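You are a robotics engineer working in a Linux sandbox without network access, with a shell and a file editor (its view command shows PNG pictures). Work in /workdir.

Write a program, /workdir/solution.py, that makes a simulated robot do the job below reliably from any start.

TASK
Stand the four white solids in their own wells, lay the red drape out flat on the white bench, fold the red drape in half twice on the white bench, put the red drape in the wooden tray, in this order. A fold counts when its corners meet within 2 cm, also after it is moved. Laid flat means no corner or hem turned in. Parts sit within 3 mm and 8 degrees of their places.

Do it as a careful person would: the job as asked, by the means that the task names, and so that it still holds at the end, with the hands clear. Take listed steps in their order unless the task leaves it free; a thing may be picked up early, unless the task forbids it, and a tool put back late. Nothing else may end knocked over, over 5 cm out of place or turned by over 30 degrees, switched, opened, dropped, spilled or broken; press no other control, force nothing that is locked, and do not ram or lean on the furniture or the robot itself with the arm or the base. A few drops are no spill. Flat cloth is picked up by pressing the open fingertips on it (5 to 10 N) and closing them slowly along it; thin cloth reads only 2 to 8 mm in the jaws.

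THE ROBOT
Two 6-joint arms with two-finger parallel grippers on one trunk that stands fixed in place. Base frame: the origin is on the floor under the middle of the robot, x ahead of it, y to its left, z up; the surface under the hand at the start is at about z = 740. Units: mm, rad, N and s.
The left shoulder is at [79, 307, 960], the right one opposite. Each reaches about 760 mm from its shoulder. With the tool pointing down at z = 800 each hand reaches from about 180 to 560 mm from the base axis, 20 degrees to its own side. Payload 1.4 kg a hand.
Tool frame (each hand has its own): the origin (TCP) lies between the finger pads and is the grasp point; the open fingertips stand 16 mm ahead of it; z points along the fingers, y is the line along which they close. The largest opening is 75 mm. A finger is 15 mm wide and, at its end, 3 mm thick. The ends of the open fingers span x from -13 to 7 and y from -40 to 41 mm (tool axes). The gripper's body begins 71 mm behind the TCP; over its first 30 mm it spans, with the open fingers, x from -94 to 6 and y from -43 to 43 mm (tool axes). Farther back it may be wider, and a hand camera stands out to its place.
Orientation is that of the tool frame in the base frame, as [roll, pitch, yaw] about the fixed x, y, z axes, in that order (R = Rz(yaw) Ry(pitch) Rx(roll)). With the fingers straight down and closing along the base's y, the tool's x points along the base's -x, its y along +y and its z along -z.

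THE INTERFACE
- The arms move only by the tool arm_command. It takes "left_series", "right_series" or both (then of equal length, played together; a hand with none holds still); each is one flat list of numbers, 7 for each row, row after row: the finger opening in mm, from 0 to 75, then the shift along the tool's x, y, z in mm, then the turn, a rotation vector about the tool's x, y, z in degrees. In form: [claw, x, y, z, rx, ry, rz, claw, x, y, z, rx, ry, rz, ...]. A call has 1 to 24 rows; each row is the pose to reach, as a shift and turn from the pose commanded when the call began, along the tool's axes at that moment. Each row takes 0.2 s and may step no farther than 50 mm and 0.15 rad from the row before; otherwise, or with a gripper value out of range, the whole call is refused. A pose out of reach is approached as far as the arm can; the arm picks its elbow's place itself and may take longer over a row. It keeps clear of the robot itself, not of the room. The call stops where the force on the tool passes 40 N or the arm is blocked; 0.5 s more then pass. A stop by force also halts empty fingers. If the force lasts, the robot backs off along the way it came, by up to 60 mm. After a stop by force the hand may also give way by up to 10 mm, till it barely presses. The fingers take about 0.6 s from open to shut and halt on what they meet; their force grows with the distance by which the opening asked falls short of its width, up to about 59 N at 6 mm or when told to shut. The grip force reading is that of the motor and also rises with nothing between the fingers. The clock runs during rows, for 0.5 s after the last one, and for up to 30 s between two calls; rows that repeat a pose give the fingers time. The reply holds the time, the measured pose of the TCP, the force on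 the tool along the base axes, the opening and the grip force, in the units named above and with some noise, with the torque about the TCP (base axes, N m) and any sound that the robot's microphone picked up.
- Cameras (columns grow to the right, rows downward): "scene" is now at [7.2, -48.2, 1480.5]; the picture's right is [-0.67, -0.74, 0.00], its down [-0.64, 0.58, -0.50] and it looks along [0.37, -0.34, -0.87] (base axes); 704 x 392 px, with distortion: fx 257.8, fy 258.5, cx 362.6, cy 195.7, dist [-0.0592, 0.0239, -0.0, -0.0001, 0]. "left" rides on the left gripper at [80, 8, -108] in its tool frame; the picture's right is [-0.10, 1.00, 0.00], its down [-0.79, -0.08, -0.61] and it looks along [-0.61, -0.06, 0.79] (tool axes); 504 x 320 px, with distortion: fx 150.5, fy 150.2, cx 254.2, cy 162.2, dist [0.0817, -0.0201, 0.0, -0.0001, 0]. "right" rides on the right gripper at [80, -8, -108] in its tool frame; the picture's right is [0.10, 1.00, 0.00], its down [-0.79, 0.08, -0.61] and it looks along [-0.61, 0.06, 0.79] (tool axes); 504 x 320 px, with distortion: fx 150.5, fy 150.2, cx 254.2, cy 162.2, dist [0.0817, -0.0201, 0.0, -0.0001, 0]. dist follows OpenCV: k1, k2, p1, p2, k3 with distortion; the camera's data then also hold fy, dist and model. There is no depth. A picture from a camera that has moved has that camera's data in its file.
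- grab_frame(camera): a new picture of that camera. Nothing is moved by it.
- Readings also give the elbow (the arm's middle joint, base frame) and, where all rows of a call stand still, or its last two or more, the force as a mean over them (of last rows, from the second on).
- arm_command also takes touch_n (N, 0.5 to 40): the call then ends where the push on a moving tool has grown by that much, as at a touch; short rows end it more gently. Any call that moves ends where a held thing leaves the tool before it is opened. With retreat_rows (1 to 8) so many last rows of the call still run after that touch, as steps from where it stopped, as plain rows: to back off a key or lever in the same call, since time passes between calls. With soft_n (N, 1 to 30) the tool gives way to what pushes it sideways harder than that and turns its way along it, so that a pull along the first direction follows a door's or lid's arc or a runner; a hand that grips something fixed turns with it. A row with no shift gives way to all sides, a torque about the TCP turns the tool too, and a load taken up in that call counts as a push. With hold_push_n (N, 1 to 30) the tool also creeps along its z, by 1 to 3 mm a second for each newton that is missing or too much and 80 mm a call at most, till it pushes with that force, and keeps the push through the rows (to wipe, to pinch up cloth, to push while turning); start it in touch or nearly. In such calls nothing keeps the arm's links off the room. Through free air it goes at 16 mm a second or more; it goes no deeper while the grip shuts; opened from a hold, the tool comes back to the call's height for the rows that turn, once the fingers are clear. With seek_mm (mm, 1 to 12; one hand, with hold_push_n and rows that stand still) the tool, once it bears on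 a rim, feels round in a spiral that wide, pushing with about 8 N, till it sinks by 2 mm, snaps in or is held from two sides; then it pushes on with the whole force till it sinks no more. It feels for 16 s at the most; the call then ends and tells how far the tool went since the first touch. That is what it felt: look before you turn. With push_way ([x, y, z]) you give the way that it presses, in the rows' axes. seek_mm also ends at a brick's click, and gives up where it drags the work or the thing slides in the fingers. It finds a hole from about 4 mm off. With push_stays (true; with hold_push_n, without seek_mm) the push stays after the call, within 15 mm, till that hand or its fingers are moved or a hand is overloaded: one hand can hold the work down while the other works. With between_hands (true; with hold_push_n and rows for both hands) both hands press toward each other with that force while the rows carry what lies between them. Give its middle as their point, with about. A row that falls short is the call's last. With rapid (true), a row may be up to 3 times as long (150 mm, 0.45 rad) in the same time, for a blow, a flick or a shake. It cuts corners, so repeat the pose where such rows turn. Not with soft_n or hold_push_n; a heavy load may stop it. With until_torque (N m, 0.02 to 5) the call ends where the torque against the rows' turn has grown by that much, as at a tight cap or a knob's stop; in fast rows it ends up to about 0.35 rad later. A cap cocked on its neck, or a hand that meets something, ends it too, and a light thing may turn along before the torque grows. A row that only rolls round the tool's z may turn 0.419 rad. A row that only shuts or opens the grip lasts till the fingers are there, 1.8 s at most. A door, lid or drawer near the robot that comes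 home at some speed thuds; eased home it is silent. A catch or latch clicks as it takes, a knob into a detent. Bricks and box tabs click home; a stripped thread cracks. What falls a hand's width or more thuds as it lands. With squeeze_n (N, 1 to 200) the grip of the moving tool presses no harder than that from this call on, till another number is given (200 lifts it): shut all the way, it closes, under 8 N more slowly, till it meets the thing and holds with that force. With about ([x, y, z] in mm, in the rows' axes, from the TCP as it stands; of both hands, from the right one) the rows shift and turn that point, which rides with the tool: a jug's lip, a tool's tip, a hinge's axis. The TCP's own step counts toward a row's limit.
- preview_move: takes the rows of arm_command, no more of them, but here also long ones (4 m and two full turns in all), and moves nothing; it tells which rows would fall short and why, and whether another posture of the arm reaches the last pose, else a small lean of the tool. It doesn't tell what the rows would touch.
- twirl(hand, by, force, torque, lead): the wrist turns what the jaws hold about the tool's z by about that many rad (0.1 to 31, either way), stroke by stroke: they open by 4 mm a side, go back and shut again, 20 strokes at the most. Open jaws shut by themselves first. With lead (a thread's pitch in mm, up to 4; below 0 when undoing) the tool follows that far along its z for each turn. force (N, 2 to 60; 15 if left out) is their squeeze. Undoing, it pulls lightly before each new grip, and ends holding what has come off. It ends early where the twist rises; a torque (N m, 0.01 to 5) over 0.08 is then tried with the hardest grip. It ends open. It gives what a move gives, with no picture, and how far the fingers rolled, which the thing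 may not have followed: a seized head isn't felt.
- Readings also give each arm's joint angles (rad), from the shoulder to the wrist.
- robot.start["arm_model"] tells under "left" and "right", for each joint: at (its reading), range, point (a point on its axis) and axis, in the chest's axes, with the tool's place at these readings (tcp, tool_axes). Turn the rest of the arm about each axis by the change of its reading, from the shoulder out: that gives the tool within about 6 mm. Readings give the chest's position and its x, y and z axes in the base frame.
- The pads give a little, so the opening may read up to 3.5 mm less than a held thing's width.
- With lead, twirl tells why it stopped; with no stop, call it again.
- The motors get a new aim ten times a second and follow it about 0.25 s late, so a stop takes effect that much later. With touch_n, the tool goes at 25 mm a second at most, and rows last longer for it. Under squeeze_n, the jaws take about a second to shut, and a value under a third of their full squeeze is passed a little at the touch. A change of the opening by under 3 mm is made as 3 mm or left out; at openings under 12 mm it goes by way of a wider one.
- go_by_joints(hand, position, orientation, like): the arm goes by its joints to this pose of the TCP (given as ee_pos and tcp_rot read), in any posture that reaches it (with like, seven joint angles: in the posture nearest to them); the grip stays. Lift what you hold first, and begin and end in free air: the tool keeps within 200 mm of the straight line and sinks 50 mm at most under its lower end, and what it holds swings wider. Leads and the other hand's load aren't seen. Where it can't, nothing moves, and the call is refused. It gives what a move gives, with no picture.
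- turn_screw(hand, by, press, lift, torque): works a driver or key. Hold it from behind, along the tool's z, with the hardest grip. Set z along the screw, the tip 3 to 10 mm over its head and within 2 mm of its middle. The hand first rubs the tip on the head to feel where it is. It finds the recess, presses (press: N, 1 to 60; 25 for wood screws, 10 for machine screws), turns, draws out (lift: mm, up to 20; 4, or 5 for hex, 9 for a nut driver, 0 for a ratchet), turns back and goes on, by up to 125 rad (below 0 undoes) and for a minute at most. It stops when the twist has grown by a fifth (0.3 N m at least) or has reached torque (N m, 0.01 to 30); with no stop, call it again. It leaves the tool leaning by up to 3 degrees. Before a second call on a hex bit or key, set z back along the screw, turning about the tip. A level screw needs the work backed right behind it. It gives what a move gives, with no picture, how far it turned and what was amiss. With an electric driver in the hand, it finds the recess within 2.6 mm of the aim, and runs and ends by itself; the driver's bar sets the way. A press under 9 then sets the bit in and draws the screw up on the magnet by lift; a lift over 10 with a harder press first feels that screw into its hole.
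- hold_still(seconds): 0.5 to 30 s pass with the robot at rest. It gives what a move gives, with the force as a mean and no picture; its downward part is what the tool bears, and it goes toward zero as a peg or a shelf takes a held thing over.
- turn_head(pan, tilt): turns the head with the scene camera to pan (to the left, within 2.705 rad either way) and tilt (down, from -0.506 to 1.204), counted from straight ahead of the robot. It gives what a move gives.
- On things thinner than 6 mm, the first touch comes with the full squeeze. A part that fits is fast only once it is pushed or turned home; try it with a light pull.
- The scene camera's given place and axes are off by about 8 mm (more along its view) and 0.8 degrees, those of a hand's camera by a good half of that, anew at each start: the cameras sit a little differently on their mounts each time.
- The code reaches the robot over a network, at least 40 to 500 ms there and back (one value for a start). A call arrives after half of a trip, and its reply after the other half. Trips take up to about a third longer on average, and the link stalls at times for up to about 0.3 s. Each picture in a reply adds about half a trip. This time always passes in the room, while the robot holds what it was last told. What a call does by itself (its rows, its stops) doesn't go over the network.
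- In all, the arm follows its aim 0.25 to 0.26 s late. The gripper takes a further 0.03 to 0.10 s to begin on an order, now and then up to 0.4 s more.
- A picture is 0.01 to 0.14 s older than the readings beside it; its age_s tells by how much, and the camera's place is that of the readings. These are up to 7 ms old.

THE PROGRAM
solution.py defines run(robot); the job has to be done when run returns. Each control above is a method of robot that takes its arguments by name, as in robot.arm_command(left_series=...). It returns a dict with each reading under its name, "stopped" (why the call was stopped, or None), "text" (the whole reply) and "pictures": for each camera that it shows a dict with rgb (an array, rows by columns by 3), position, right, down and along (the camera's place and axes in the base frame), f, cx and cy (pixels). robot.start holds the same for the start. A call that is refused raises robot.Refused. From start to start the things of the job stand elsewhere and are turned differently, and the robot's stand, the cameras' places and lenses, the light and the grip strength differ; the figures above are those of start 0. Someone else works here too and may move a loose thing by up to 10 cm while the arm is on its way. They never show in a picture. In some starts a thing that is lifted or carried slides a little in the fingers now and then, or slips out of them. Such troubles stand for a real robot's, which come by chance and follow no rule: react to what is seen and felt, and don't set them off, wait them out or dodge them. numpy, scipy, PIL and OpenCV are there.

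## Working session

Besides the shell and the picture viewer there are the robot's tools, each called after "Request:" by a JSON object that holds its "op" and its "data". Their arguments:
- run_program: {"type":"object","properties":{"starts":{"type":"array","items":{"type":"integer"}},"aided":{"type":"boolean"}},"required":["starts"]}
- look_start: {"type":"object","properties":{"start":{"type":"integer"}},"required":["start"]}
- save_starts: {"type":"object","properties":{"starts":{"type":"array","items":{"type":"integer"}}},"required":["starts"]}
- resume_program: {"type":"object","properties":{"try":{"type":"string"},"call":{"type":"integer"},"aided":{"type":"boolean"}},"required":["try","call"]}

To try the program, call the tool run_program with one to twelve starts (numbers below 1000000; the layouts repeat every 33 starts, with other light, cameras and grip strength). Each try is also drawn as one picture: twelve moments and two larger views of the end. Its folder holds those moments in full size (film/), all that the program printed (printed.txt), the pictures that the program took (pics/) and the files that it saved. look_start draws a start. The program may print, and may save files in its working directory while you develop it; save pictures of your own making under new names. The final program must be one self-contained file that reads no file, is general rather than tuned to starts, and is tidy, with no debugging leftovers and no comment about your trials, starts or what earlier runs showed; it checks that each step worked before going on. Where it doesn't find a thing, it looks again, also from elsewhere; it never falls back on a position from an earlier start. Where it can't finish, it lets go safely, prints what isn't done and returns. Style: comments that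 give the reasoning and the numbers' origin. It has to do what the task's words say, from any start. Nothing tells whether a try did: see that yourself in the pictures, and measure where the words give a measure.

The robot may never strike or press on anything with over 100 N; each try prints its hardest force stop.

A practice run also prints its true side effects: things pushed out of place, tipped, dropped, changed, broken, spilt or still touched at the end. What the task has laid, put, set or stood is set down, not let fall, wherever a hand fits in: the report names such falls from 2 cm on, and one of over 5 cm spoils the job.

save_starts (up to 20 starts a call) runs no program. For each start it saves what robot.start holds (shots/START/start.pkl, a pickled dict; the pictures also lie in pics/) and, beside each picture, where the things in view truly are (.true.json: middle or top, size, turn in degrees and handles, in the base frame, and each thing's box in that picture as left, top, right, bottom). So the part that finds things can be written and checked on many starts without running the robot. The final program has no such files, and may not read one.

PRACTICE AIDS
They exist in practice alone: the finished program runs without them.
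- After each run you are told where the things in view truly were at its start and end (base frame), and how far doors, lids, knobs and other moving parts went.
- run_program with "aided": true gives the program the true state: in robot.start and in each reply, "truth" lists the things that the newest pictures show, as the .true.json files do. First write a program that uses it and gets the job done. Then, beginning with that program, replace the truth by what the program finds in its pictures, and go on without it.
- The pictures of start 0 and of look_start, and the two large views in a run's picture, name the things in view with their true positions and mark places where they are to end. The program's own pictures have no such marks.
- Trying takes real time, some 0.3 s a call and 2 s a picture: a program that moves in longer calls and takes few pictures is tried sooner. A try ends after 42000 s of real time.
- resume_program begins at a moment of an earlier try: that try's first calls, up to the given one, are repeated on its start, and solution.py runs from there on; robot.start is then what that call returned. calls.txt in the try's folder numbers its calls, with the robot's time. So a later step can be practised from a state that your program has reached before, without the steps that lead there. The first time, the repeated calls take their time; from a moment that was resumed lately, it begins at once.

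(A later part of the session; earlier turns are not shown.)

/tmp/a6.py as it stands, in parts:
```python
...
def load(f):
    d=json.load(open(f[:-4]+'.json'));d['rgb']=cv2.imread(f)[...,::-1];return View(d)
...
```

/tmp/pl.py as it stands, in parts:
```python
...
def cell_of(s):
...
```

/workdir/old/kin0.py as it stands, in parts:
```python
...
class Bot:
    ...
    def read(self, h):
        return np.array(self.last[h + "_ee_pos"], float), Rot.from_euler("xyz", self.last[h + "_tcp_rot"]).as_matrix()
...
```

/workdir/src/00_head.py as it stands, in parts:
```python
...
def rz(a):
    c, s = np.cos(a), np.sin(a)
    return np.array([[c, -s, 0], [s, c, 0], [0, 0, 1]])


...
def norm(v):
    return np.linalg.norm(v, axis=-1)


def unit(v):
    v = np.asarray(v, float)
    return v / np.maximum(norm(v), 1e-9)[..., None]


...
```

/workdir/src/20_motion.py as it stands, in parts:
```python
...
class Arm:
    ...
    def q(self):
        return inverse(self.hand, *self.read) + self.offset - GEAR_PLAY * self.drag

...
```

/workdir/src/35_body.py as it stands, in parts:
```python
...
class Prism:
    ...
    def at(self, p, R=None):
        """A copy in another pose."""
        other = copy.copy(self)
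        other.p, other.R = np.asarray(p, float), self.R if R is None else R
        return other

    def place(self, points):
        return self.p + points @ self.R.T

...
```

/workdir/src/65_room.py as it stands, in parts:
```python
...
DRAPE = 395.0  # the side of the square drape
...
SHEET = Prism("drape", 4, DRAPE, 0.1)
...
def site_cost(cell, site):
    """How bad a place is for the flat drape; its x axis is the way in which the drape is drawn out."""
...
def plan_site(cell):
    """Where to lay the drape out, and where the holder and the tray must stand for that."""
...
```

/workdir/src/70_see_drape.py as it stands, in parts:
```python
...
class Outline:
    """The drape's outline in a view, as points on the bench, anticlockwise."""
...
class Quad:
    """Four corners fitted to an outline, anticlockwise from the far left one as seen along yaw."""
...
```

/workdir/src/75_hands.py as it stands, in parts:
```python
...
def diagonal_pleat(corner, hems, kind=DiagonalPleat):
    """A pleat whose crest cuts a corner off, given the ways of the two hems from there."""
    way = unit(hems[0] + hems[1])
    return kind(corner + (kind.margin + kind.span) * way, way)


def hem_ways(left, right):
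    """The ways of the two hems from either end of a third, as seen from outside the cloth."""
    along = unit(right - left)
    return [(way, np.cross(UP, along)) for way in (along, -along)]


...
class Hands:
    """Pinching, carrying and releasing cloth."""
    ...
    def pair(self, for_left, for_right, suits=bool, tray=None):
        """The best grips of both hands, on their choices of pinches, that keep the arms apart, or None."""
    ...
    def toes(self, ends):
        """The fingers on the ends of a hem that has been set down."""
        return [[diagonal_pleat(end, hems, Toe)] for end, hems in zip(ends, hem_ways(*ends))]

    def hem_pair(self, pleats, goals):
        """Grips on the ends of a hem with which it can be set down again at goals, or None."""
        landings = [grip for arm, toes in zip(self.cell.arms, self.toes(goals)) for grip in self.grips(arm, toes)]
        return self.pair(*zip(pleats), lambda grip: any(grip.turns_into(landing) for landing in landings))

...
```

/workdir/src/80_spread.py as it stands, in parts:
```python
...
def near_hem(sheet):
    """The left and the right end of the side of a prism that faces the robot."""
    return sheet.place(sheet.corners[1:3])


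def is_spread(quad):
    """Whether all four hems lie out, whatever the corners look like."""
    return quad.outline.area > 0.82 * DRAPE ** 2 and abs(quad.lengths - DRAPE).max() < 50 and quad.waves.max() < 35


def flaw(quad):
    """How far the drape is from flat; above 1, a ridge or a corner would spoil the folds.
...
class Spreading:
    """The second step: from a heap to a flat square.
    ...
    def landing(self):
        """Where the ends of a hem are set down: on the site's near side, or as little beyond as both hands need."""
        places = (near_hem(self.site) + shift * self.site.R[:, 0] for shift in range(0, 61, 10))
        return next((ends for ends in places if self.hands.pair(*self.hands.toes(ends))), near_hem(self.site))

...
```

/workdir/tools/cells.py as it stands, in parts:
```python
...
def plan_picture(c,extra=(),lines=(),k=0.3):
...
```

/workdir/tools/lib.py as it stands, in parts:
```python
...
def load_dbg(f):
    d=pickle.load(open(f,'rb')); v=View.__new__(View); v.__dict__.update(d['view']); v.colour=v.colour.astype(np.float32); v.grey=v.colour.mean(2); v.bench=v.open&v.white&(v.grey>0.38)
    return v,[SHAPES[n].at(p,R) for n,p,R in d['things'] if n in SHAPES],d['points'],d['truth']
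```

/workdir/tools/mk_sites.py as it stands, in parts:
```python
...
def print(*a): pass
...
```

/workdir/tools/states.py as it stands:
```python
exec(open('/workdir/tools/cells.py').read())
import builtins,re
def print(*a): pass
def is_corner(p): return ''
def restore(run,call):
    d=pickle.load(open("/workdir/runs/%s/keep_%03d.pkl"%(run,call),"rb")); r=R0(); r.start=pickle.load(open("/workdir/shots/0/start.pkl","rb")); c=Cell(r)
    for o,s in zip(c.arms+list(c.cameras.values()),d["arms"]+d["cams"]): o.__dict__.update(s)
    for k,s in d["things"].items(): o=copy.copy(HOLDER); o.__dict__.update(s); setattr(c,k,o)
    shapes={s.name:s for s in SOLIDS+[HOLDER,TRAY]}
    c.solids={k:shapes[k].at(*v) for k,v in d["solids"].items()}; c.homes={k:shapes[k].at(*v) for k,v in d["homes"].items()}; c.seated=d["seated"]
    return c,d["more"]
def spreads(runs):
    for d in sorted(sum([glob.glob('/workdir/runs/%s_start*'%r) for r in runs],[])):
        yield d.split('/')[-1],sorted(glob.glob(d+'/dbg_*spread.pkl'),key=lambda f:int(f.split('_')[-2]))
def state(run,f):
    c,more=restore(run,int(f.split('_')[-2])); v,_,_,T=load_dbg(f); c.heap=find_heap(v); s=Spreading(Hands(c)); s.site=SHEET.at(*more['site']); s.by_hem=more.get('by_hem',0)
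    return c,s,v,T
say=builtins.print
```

```bash
cd /workdir && cat tools/check_sites.py tools/mk_sites.py; grep -h "^site" runs/15[13]_*/log.txt | sort | uniq | cut -c1-120; python3 - <<'E'
exec(open('/workdir/tools/cells.py').read())
S=pickle.load(open('tools/sites.pkl','rb')); print(type(S), list(S.items())[:2] if isinstance(S,dict) else S[:2])
E
```

```text
exec(open('/workdir/tools/cells.py').read())
import builtins
def print(*a): pass
def keep(*a,**k): pass
SITES=pickle.load(open('/workdir/tools/sites.pkl','rb')); ims=[]
class Q:
    def __init__(s,sh): s.p=sh.p; s.corners=sh.place(sh.corners[:4]); sd=np.roll(s.corners,-1,0)-s.corners; s.out=np.cross(unit(sd),UP); s.middles=s.corners+sd/2
for s in map(int,sys.argv[1:]):
    t=time.time(); c=cell_of(s); h=Hands(c); msg=[s]; extra=[]
    for a in c.arms: a.wall = c.bench.R[:, 0], c.bench.R[:, 0] @ c.bench.p + c.bench.across / 2
    try:
        site=SHEET.at(*SITES[s][:2]); home=c.tray.at(c.tray.p); hh=c.holder.at(c.holder.p)
        for k,g in zip((c.holder,c.tray),SITES[s][2]): c.note_moved(k,k.at(*g))
        f=Folding(h,site); state=[site]; f.quad=lambda yaw: Q(state[-1]); f.halve=lambda yaw,goal,hang: state.append(goal.at(goal.p-18*goal.R[:,0])); f.turn=lambda q,g: state.append(g)
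        def gather(quad,margin):
            if not h.pair(*zip(middle_pleats(*quad.middles[::2], (Pleat.margin, margin)))): msg.append('NOGATHER')
        f.gather=gather; f.first(); yaw=f.second()
        extra+=list(zip(state,[(0,0,255),(0,160,0),(160,160,0),(200,0,200)])); msg+=[]
        pk=state[-1]; c.heap=Prism("drape",4,.85*HALF,65.,top=65.).at(at_height(pk.p,772),pk.R)
        tray,hol,b=Stowing(h,yaw).plan(pk); msg+=['holder',(hol.p-c.holder.p)[:2].round(),'%.2f'%c.shift_plan(c.holder,hol)[0]]; c.note_moved(c.holder,hol); msg+=['room %.0f'%room_round(b,[c.holder])]; g=h.slide_plan(pk.p,b.p,b.yaw-pk.yaw); msg+=['tray',tray.p[:2].round(),round(np.degrees(b.yaw)),g[0].arm.hand]; extra+=[(tray,(0,200,200)),(b,(200,100,0))]
        c.note_moved(c.tray,tray); c.heap=c.heap.at(at_height(tray.p,772)); msg+=['back %.2f'%c.shift_plan(c.tray,home)[0],'%.2f'%c.shift_plan(c.holder,hh)[0]]
    except Failed as e: msg.append(e)
    ims.append(plan_picture(c,extra))
    builtins.print(*msg,'%.0fs'%(time.time()-t),flush=True)
ims+=[ims[0]*0]*(-len(ims)%3)
cv2.imwrite('/workdir/v/a%s.png'%sys.argv[1],np.vstack([np.hstack(ims[i:i+3]) for i in range(0,len(ims),3)]))
exec(open('/workdir/tools/cells.py').read())
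def print(*a): pass
out={}
for s in map(int,sys.argv[2:]):
    c=cell_of(s)
    for a in c.arms: a.wall = c.bench.R[:, 0], c.bench.R[:, 0] @ c.bench.p + c.bench.across / 2
    try:
        site,goals=plan_site(c); out[s]=(site.p,site.R,[(goals[k].p,goals[k].R) for k in (c.holder,c.tray)])
    except Failed as e: __builtins__.print(s,e)
pickle.dump(out,open(sys.argv[1],'wb'))
site [ 420. -230.] 0 6.63 1 [array([132.,   0.]), array([-34.7, -34.7])]
site [ 420. -260.] 0 6.16 3 [array([ 48., 108.]), array([ 138.7, -242.7])]
site [ 420. -280.] 0 3.98 1 [array([24., 48.]), array([-69.3,   0. ])]
site [ 420. -290.] 0 5.77 15 [array([24., 84.]), array([-104. ,   34.7])]
site [ 420. -350.] 0 5.50 2 [array([36., 48.]), array([-121.3,  -17.3])]
site [ 460. -300.] 15 1.97 2 [array([0., 0.]), array([-69.3,   0. ])]
site [ 460. -310.] 15 4.64 1 [array([72.,  0.]), array([-34.7, -17.3])]
site [ 470. -270.] 15 2.95 7 [array([0., 0.]), array([-242.7, -121.3])]
site [440.  60.] 0 0.56 1 [array([0., 0.]), array([   0., -156.])]
site [440.  90.] 0 0.66 1 [array([0., 0.]), array([   0. , -190.7])]
site [440. 110.] 0 0.00 1 [array([0., 0.]), array([0., 0.])]
site [440. 120.] 0 0.43 1 [array([0., 0.]), array([   0. , -121.3])]
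site [440. 140.] 0 0.38 1 [array([0., 0.]), array([   0. , -121.3])]
site [440. 140.] 0 0.56 1 [array([0., 0.]), array([   0. , -173.3])]
site [440. 150.] 0 0.20 1 [array([0., 0.]), array([  0. , -69.3])]
site [450. 190.] -5 0.03 1 [array([0., 0.]), array([0., 0.])]
site [450. 210.] -5 0.68 1 [array([0., 0.]), array([ -17.3, -190.7])]
site [460. 140.] -5 0.18 1 [array([0., 0.]), array([  0., -52.])]
site [460. 140.] -5 0.76 2 [array([0., 0.]), array([   0., -208.])]
site [460. 150.] -5 0.04 1 [array([0., 0.]), array([  0. , -17.3])]
site [470.  40.] -5 0.97 11 [array([0., 0.]), array([-104., -208.])]
site [470.  70.] -5 0.66 1 [array([0., 0.]), array([   0., -208.])]
site [470.  90.] -5 0.46 1 [array([0., 0.]), array([   0. , -138.7])]
site [470. 240.] -10 0.40 1 [array([0., 0.]), array([-17.3, -86.7])]
site [480.  90.] -5 0.47 1 [array([0., 0.]), array([ -69.3, -121.3])]
<class 'dict'> [(0, (array([ 410., -250.,  740.]), array([[ 1.  , -0.09,  0.  ],
       [ 0.09,  1.  ,  0.  ],
       [ 0.  ,  0.  ,  1.  ]]), [(array([721., -84., 754.]), array([[ 0.97,  0.24,  0.  ],
       [-0.24,  0.97,  0.  ],
       [ 0.  ,  0.  ,  1.  ]])), (array([   6., -458.,  756.]), array([[-0.71,  0.71,  0.  ],
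       [-0.71, -0.71,  0.  ],
       [ 0.  ,  0.  ,  1.  ]]))])), (1, (array([430., 150., 740.]), array([[ 1.  ,  0.09,  0.  ],
       [-0.09,  1.  ,  0.  ],
       [ 0.  ,  0.  ,  1.  ]]), [(array([511., 524., 754.]), array([[ 0.64, -0.77,  0.  ],
       [ 0.77,  0.64,  0.  ],
       [ 0.  ,  0.  ,  1.  ]])), (array([ 326., -211.,  756.]), array([[-0.09,  1.  ,  0.  ],
       [-1.  , -0.09,  0.  ],
       [ 0.  ,  0.  ,  1.  ]]))]))]
```

```bash
cd /workdir && cat > /tmp/map.py <<'E'
exec(open('/workdir/tools/states.py').read())
c=cell_of(1); h=Hands(c); c.obstacles=lambda but=None:[]; c.tray=c.tray.at([2000,2000,756]); c.bench=c.bench.at([1500,0,c.bench.p[2]])
s=Spreading(h)
for yaw in map(float,sys.argv[1:]):
  for x in (420,460):
    row=[]
    for y in range(-380,301,40):
        s.site=site=SHEET.at([x,y,740.],rz(np.radians(yaw))); land=s.landing(); t=''
        sh=round((land[0]-near_hem(site)[0])@site.R[:,0]); ok=h.pair(*h.toes(land))
        if not ok: row.append('%d:--'%y); continue
        n=0
        for dx,dy,dyaw in (0,0,0),(60,20,.1),(60,-20,-.1),(120,-20,.1),(120,20,-.1):
            near=near_hem(site.at(site.place(np.array([dx+sh*(dx==0),dy,0.])),rz(site.yaw+dyaw)))
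            n+=bool(h.hem_pair([diagonal_pleat(*e) for e in zip(near,hem_ways(*near))],land))
        row.append('%d:%d/%d'%(y,sh,n))
    say(yaw,x,*row,flush=True)
E
(python3 /tmp/map.py 0 15 30 > /tmp/m1 &  python3 /tmp/map.py -15 -30 7 > /tmp/m2; wait; cat /tmp/m1 /tmp/m2)
```

```text
0.0 420 -380:0/1 -340:0/2 -300:0/2 -260:0/5 -220:0/5 -180:0/5 -140:0/5 -100:0/5 -60:0/5 -20:0/5 20:0/5 60:0/5 100:0/5 140:0/5 180:0/5 220:0/5 260:0/5 300:0/2
0.0 460 -380:0/0 -340:0/1 -300:0/2 -260:0/2 -220:0/4 -180:0/5 -140:0/5 -100:0/5 -60:0/5 -20:0/5 20:0/5 60:0/5 100:0/5 140:0/5 180:0/5 220:0/4 260:0/2 300:0/2
15.0 420 -380:30/2 -340:30/4 -300:30/5 -260:20/4 -220:0/5 -180:0/5 -140:0/5 -100:0/5 -60:0/5 -20:0/5 20:0/5 60:0/5 100:0/5 140:0/5 180:0/5 220:0/4 260:0/4 300:0/1
15.0 460 -380:0/2 -340:0/2 -300:0/4 -260:0/5 -220:0/5 -180:0/5 -140:0/5 -100:0/5 -60:0/5 -20:0/5 20:0/5 60:0/5 100:0/5 140:0/5 180:0/5 220:0/4 260:0/4 300:0/1
30.0 420 -380:-- -340:60/4 -300:60/4 -260:60/4 -220:60/4 -180:60/4 -140:60/4 -100:60/4 -60:40/4 -20:40/5 20:40/5 60:40/5 100:40/5 140:40/5 180:40/5 220:40/5 260:40/4 300:40/3
30.0 460 -380:30/2 -340:20/5 -300:20/5 -260:20/5 -220:20/5 -180:20/5 -140:20/5 -100:20/5 -60:10/5 -20:0/5 20:0/5 60:0/5 100:0/5 140:0/5 180:0/5 220:0/5 260:0/3 300:0/3
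-15.0 420 -380:-- -340:0/0 -300:0/1 -260:0/4 -220:0/4 -180:0/5 -140:0/5 -100:0/5 -60:0/5 -20:0/5 20:0/5 60:0/5 100:0/5 140:0/5 180:0/5 220:0/5 260:20/4 300:30/5
-15.0 460 -380:-- -340:0/0 -300:0/1 -260:0/4 -220:0/4 -180:0/5 -140:0/5 -100:0/5 -60:0/5 -20:0/5 20:0/5 60:0/5 100:0/5 140:0/5 180:0/5 220:0/5 260:0/5 300:0/4
-30.0 420 -380:10/0 -340:30/1 -300:40/3 -260:40/4 -220:40/5 -180:40/5 -140:40/5 -100:40/5 -60:40/5 -20:40/5 20:40/5 60:40/4 100:60/4 140:60/4 180:60/4 220:60/4 260:60/4 300:60/4
-30.0 460 -380:0/0 -340:0/1 -300:0/3 -260:0/3 -220:0/5 -180:0/5 -140:0/5 -100:0/5 -60:0/5 -20:0/5 20:0/5 60:10/5 100:20/5 140:20/5 180:20/5 220:20/5 260:20/5 300:20/5
7.0 420 -380:0/2 -340:0/2 -300:0/4 -260:0/5 -220:0/5 -180:0/5 -140:0/5 -100:0/5 -60:0/5 -20:0/5 20:0/5 60:0/5 100:0/5 140:0/5 180:0/5 220:0/5 260:0/4 300:0/2
7.0 460 -380:0/1 -340:0/2 -300:0/2 -260:0/4 -220:0/5 -180:0/5 -140:0/5 -100:0/5 -60:0/5 -20:0/5 20:0/5 60:0/5 100:0/5 140:0/5 180:0/5 220:0/4 260:0/2 300:0/1
```

```bash
cd /workdir && cat > tools/plans.py <<'E'
"""plans.py layouts...: plans the site anew and draws it"""
exec(open('/workdir/tools/states.py').read())
ims=[]
for s in map(int,sys.argv[1:]):
    c=cell_of(s); t=time.time()
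    for a in c.arms: a.wall = c.bench.R[:, 0], c.bench.R[:, 0] @ c.bench.p + c.bench.across / 2
    try:
        site,goals=plan_site(c); say(s,site.p[:2],round(np.degrees(site.yaw)),'%.2f'%site_cost(c,site),[(g.p-k.p)[:2].round().tolist() for k,g in goals.items()],'%.0fs'%(time.time()-t),flush=True)
        im=plan_picture(c,[(site,(0,0,255))]+[(g,(0,160,0)) for g in goals.values()])[:,100:]
    except Failed as e: say(s,e); im=plan_picture(c)[:,100:]
    im=im.copy(); cv2.putText(im,str(s),(5,15),0,.5,(0,0,0)); ims.append(im)
ims+=[ims[0]*0]*(-len(ims)%4)
cv2.imwrite('/workdir/v/a%s.png'%sys.argv[1],np.vstack([np.hstack(ims[i:i+4]) for i in range(0,len(ims),4)]))
E
(python3 tools/plans.py 0 4 7 12 & python3 tools/plans.py 16 20 24 30; wait); python3 -c "
import cv2,numpy as np
cv2.imwrite('v/a.png',np.vstack([cv2.imread('v/a0.png'),cv2.imread('v/a16.png')]))"; grep -n "BENCH =\|^BOARD\|^HOLDER\|^TRAY" src/*.py
```

```text
16 [ 420. -310.] 0 3.14 [[0.0, 0.0], [-69.0, 0.0]] 1s
0 [ 420. -240.] 0 4.73 [[84.0, -24.0], [-52.0, -35.0]] 2s
20 [ 420. -280.] 0 5.97 [[72.0, 72.0], [-139.0, 17.0]] 2s
4 [ 460. -320.] 15 4.64 [[36.0, 84.0], [-35.0, -17.0]] 2s
24 [ 420. -350.] 0 5.42 [[24.0, 60.0], [-121.0, -17.0]] 1s
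30 [ 420. -270.] 0 9.00 [[180.0, 60.0], [-17.0, 0.0]] 1s
7 [ 420. -280.] 0 6.68 [[72.0, 108.0], [-69.0, -35.0]] 5s
12 [ 430. -320.] 0 1.70 [[0.0, 0.0], [-156.0, 0.0]] 1s
src/35_body.py:131:HOLDER = Prism("holder", 4, 149.0, 20.0, top=24.0, detail=64)
src/35_body.py:132:TRAY = Prism("tray", 4, 277.0, 24.0, top=28.0, detail=96)
src/35_body.py:133:TRAY_WALL = Prism("wall", 4, 5.0, 24.0, length=277.0)
src/35_body.py:134:BOARD = Prism("board", 4, 155.0, 8.0, top=8.0)
src/35_body.py:135:BENCH = Prism("bench", 4, 680.0, 0.1, detail=160, length=1180.0)  # its x points to the wall
src/88_stow.py:4:TRAY_FLOOR = 5.0
```

View /workdir/v/a.png

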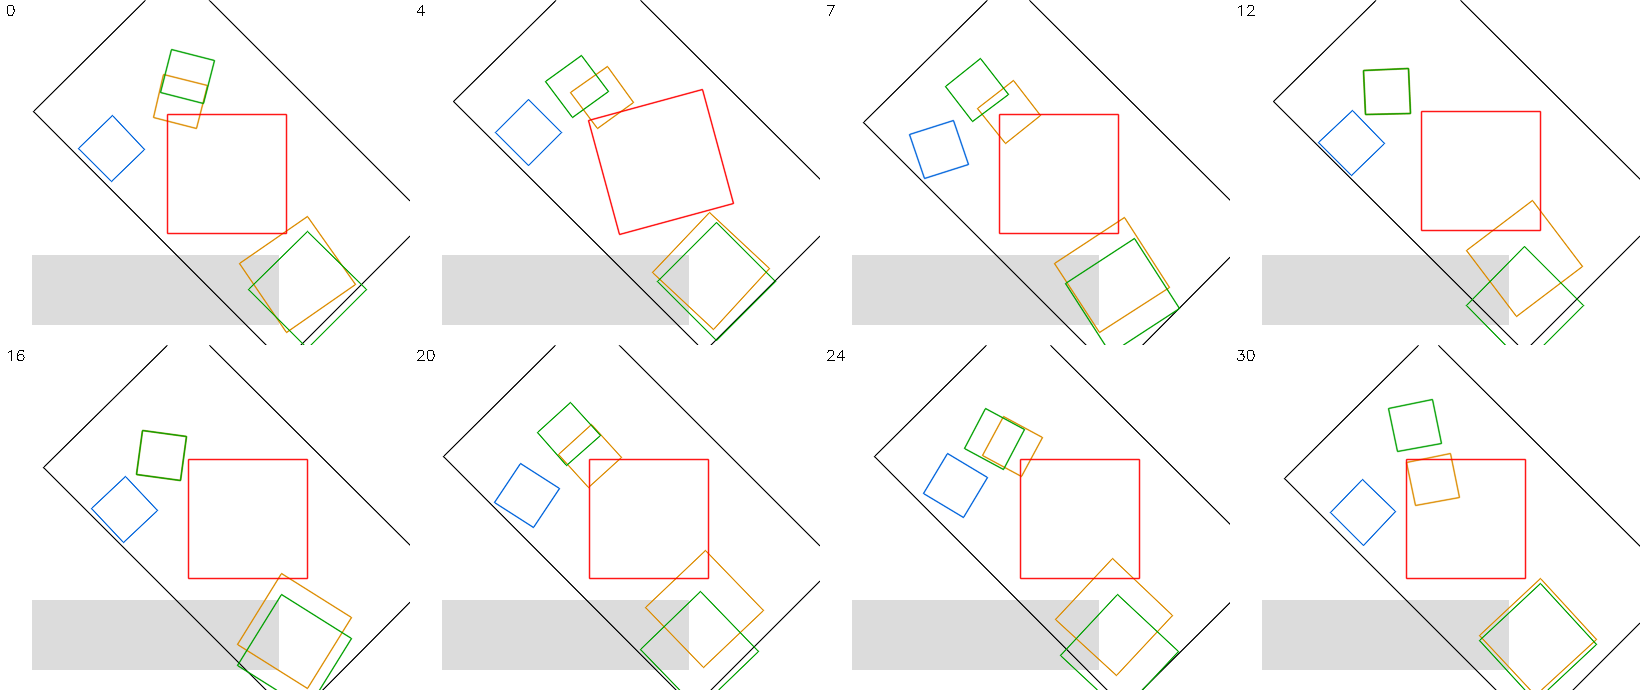

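```bash
cd /workdir
cat > /tmp/bl.py <<'E'
exec(open('/workdir/tools/states.py').read())
R=[]
for run,fs in spreads(['147','151','153']):
    for f in fs:
        v,_,_,T=load_dbg(f)
        if 'red drape' not in T: continue
        try: q=Quad(Outline(v),0)
        except Exception: continue
        if not is_spread(q) or (DRAPE-q.lengths).max()>24: continue
        o=np.array(T['red drape']['own_corners'],float); k=cdist(q.corners,o).argmin(1); o=o[k]
        off=np.median((o-q.corners)[:,:2],0); ins=(((o-q.corners)[:,:2]-off)*unit(q.p-q.corners)[:,:2]).sum(1)
        say(run[:3]+':'+run[9:]+':'+f.split('_')[-2],'flaw %.2f'%flaw(q),'slack',(DRAPE-q.lengths).round().astype(int),'true',(DRAPE-norm(o-np.roll(o,-1,0))).round().astype(int),'blunt',q.blunt.round().astype(int),'in',ins.round().astype(int),'z',(o[:,2]-740).astype(int),'w %.0f'%q.waves.max(),T['red drape']['lies_open'])
E
python3 /tmp/bl.py | sed 's/  */ /g; s/\[ /[/g'
```

```text
147:0:170 flaw 1.22 slack [20 5 19 8] true [24 4 22 1] blunt [4 3 9 1] in [0 -2 3 -2] z [1 2 1 1] w 7 0.96
147:12:140 flaw 1.28 slack [4 14 20 3] true [8 13 15 16] blunt [5 4 -5 7] in [1 1 -1 7] z [10 3 7 1] w 6 0.96
147:3:160 flaw 2.83 slack [7 10 5 2] true [39 15 3 42] blunt [31 -2 5 3] in [53 1 3 -1] z [2 1 1 15] w 5 0.97
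147:4:183 flaw 1.04 slack [17 3 -2 15] true [14 10 7 11] blunt [5 0 5 6] in [-2 2 8 -2] z [1 1 9 1] w 7 0.97
147:8:124 flaw 0.85 slack [9 6 14 12] true [4 13 7 11] blunt [2 4 -1 0] in [-2 3 -2 -3] z [1 1 1 4] w 8 0.95
151:10:167 flaw 0.92 slack [9 5 15 6] true [8 7 8 14] blunt [2 7 -1 6] in [0 1 0 1] z [12 2 1 1] w 8 0.98
151:14:120 flaw 0.92 slack [13 0 10 17] true [19 8 7 19] blunt [0 10 4 10] in [-1 11 -3 2] z [1 1 1 1] w 6 0.96
151:14:228 flaw 1.28 slack [18 12 21 -1] true [15 8 42 3] blunt [4 -3 3 6] in [1 -4 2 14] z [1 6 3 1] w 9 0.95
151:19:179 flaw 1.49 slack [6 6 13 5] true [10 17 14 12] blunt [8 3 16 8] in [5 2 7 1] z [1 13 6 1] w 3 0.96
151:19:229 flaw 0.57 slack [8 4 6 5] true [10 5 8 9] blunt [6 5 2 4] in [0 2 0 4] z [1 4 1 11] w 5 0.99
151:2:117 flaw 0.67 slack [8 1 5 12] true [8 5 2 12] blunt [5 1 7 4] in [1 -1 4 -3] z [1 1 4 1] w 7 0.98
151:3:103 flaw 1.34 slack [22 11 17 21] true [23 10 11 12] blunt [0 5 -1 -1] in [-6 1 -3 -2] z [1 9 1 1] w 12 0.95
151:3:132 flaw 0.88 slack [11 3 14 22] true [11 6 8 15] blunt [3 5 2 1] in [-4 1 -1 -4] z [1 10 1 1] w 9 0.97
151:3:163 flaw 0.86 slack [3 4 14 19] true [2 5 8 13] blunt [3 5 1 0] in [-4 1 0 -4] z [1 6 9 3] w 8 0.97
151:7:258 flaw 0.77 slack [12 4 1 1] true [20 8 7 14] blunt [5 8 3 -1] in [4 5 3 9] z [8 1 1 14] w 6 0.99
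153:0:127 flaw 0.63 slack [10 1 6 16] true [15 4 3 10] blunt [0 6 6 0] in [0 2 0 -3] z [1 4 1 5] w 6 0.98
153:12:122 flaw 0.82 slack [-4 0 6 15] true [11 5 2 22] blunt [9 4 1 5] in [6 5 1 3] z [1 1 1 1] w 8 0.97
153:13:122 flaw 0.77 slack [7 1 12 13] true [16 6 2 8] blunt [6 6 1 -1] in [1 5 -2 -4] z [1 6 3 5] w 9 0.98
153:15:154 flaw 0.56 slack [9 4 9 15] true [5 5 3 13] blunt [1 3 2 1] in [-3 -1 -1 -3] z [1 1 1 2] w 6 0.98
153:20:150 flaw 0.93 slack [15 2 0 16] true [15 9 -1 12] blunt [0 3 4 1] in [-2 2 2 -1] z [1 1 3 1] w 7 0.97
153:21:303 flaw 0.74 slack [7 -1 6 7] true [21 4 11 14] blunt [8 3 2 1] in [10 4 4 2] z [17 4 2 15] w 5 0.97
153:22:369 flaw 2.02 slack [13 7 21 5] true [40 24 32 31] blunt [22 7 10 11] in [36 2 19 2] z [13 4 10 1] w 8 0.96
153:25:115 flaw 0.79 slack [8 3 7 13] true [17 9 3 7] blunt [6 6 3 0] in [2 5 0 -4] z [1 11 1 2] w 9 0.97
153:25:448 flaw 1.56 slack [6 -3 6 8] true [25 23 13 19] blunt [0 17 6 10] in [0 32 0 13] z [5 19 5 20] w 6 0.98
153:4:147 flaw 1.06 slack [8 5 5 22] true [15 4 6 19] blunt [2 2 3 1] in [3 0 1 -2] z [9 2 6 3] w 13 0.97
153:4:178 flaw 0.80 slack [13 0 3 18] true [16 4 10 13] blunt [1 4 5 2] in [0 2 4 0] z [8 1 7 3] w 9 0.97
153:8:145 flaw 1.80 slack [9 2 6 -3] true [30 5 1 23] blunt [20 6 2 5] in [32 3 0 -1] z [22 10 2 1] w 6 0.98
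153:8:325 flaw 1.66 slack [0 6 16 9] true [26 6 16 24] blunt [18 4 0 8] in [24 5 0 0] z [16 9 1 3] w 8 0.95
153:8:379 flaw 1.68 slack [6 -3 9 5] true [29 12 5 6] blunt [6 19 0 3] in [1 25 -1 0] z [1 1 2 1] w 5 0.98
```

```bash
cd /workdir && grep -A22 "RESULT fold1" runs/153_start25/log.txt | cut -c1-170 | head -30; echo; grep -h "turned\|packet\|berth" runs/153_start*/log.txt | tr '\n' ';'; echo; grep -B3 -A12 "T shut" runs/153_start4/log.txt | cut -c1-200 | head -30; cat tools/sub.py
```

```text
RESULT fold1 [2. 3.] z [1. 2. 2. 1.] top 10.0 open 0.5 call 162 real 1173
   check 7
   refind holder 0.88 vs truth [3.1 5.  2.3] tilt 0/0
   refind tray 0.88 vs truth [-3.6  2.3  3.3] tilt 0/0
   quad [392.8 247.4] len [197.5 401.  196.2 392.3] blunt [4.6 3.4 4.2 2.7] waves [2.5 6.  1.9 1.3] area 0.490
   turned [420.  227.4] 10
   agreement 1.00 left [412.  370.9] [-0.  0.] 0.44 Dab
   agreement 1.00 right [373.5 123.9] [45. 15.] 0.42 Dab
   touch [-2.9  0.4  0.5] [-5.4 -2.9  4.3]
   refind holder 0.88 vs truth [3.2 5.  2.3] tilt 0/0
   refind tray 0.88 vs truth [-3.6  2.3  3.3] tilt 0/0
   quad [422.3 225.6] len [399.6 192.2 388.9 194.9] blunt [-0.3  1.5  0.7  3.2] waves [1.2 2.2 1.8 3.5] area 0.492
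   packet [400. 100.] 0
Laying the drape out again: the middle of the drape is out of reach.
   refind holder 0.88 vs truth [3.1 5.  2.3] tilt 0/0
   refind tray 0.88 vs truth [-3.6  2.2  3.3] tilt 0/0
   quad [422.3 225.8] len [400.  192.1 388.7 195. ] blunt [0.2 2.2 0.6 3.3] waves [1.1 2.4 1.9 3.8] area 0.492
DRAPE spread [[634, 175, 741], [635, 173, 742], [258, 83, 742], [259, 83, 741]] open 0.5 top 747.0 call 182 real 1269
  pair 1.017 0.78 [([635, 174], 0.93, '01'), ([256, 88], 0.98, '23')]
   agreement 0.99 left [606.5 226.5] [13. 30.] 0.76 CornerPleat
   agreement 0.98 right [278.4 148.6] [-12. -15.] 0.57 CornerPleat
   touch [-0.1 -1.7  2.8] [-4.4  0.9  4.5]
   pressed left [-0.4 -1.3  0.8] [-0.6  0.4  4.2]

   turned [ 440.  -238.1] 30;   packet [ 380. -100.] 5;   turned [ 440.  -219.8] 30;   packet [ 390. -140.] 10;   turned [ 440.  -230.3] 30;   packet [ 390. -140.] 10;   turned [420.  112.7] 15;   packet [380.  40.] 0;   berth [ 345. -100.] [624.3   1.7] 20 [0. 0.];   turned [420.  103.5] 20;   packet [380.   0.] 0;   berth [ 330. -100.] [622.7 -48.4] 10 [0. 0.];   turned [ 440.  -215.3] 30;   packet [ 380. -120.] 5;   berth [ 360. -375.] [ 629.4 -249.4] 25 [0. 0.];   turned [420. 122.] 15;   packet [380.  20.] 0;   berth [345. -25.] [641.1   0.9] 5 [0. 0.];   turned [420.  227.4] 10;   packet [400. 100.] 0;
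   misses [ 1.9 -1.3]
   misses [ 0.8 -1.4]
T pressed x -190,190,194,-189 y 190,196,-196,-201 z 1,8,2,7 top 8 tip 0,181,-2 w50.0 tip 1,-178,-2 w49.7 
T shut x -179,178,180,-175 y 190,195,-197,-201 z 1,8,3,8 top 19 tip 2,179,8 w0.0 tip 0,-175,2 w1.8 
Laying the drape out again: the drape has slipped from the fingers.
   refind holder 0.88 vs truth [1.1 1.4 2.6] tilt 0/0
   refind tray 0.77 vs truth [-3.2  0.5  2.1] tilt 0/0
   quad [ 452.5 -266.6] len [381.5 147.1 292.4 186.4] blunt [2.1 8.5 7.4 1.3] waves [47.8  0.6 75.8  2.7] area 0.447
DRAPE spread [[252, -261, 741], [605, -130, 748], [494, -414, 752], [447, -385, 743]] open 0.46 top 790.0 call 230 real 1843
  pair 0.012 0.62 [([251, -259], 0.89, '0'), ([496, -414], 0, '2')]
  pair 0.007 0.20 [([251, -259], 0.89, '0'), ([477, -361], 0, '')]
  pair 0.007 0.32 [([251, -259], 0.89, '0'), ([623, -336], 0.03, '')]
   agreement 0.97 left [ 310.8 -243.2] [-63.  35.] 0.71 CornerPleat
   agreement 0.98 right [ 513.5 -357.2] [-17.  10.] 0.63 Pinch
   touch [1.9 2.4 0.5] [ 0.   0.5 -0.4]
   pressed left [ 0.8  4.8 -5. ] [ 1.7 -5.6  9.6]
def sub(f,a,b):
    f='/workdir/src/'+f
    s=open(f).read(); assert s.count(a)==1,(f,a,s.count(a)); open(f,'w').write(s.replace(a,b))
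def between(f,a,b,new):
    p='/workdir/src/'+f; s=open(p).read(); i=s.index(a); j=s.index(b,i) if b else len(s)
    open(p,'w').write(s[:i]+new+s[j:])
```

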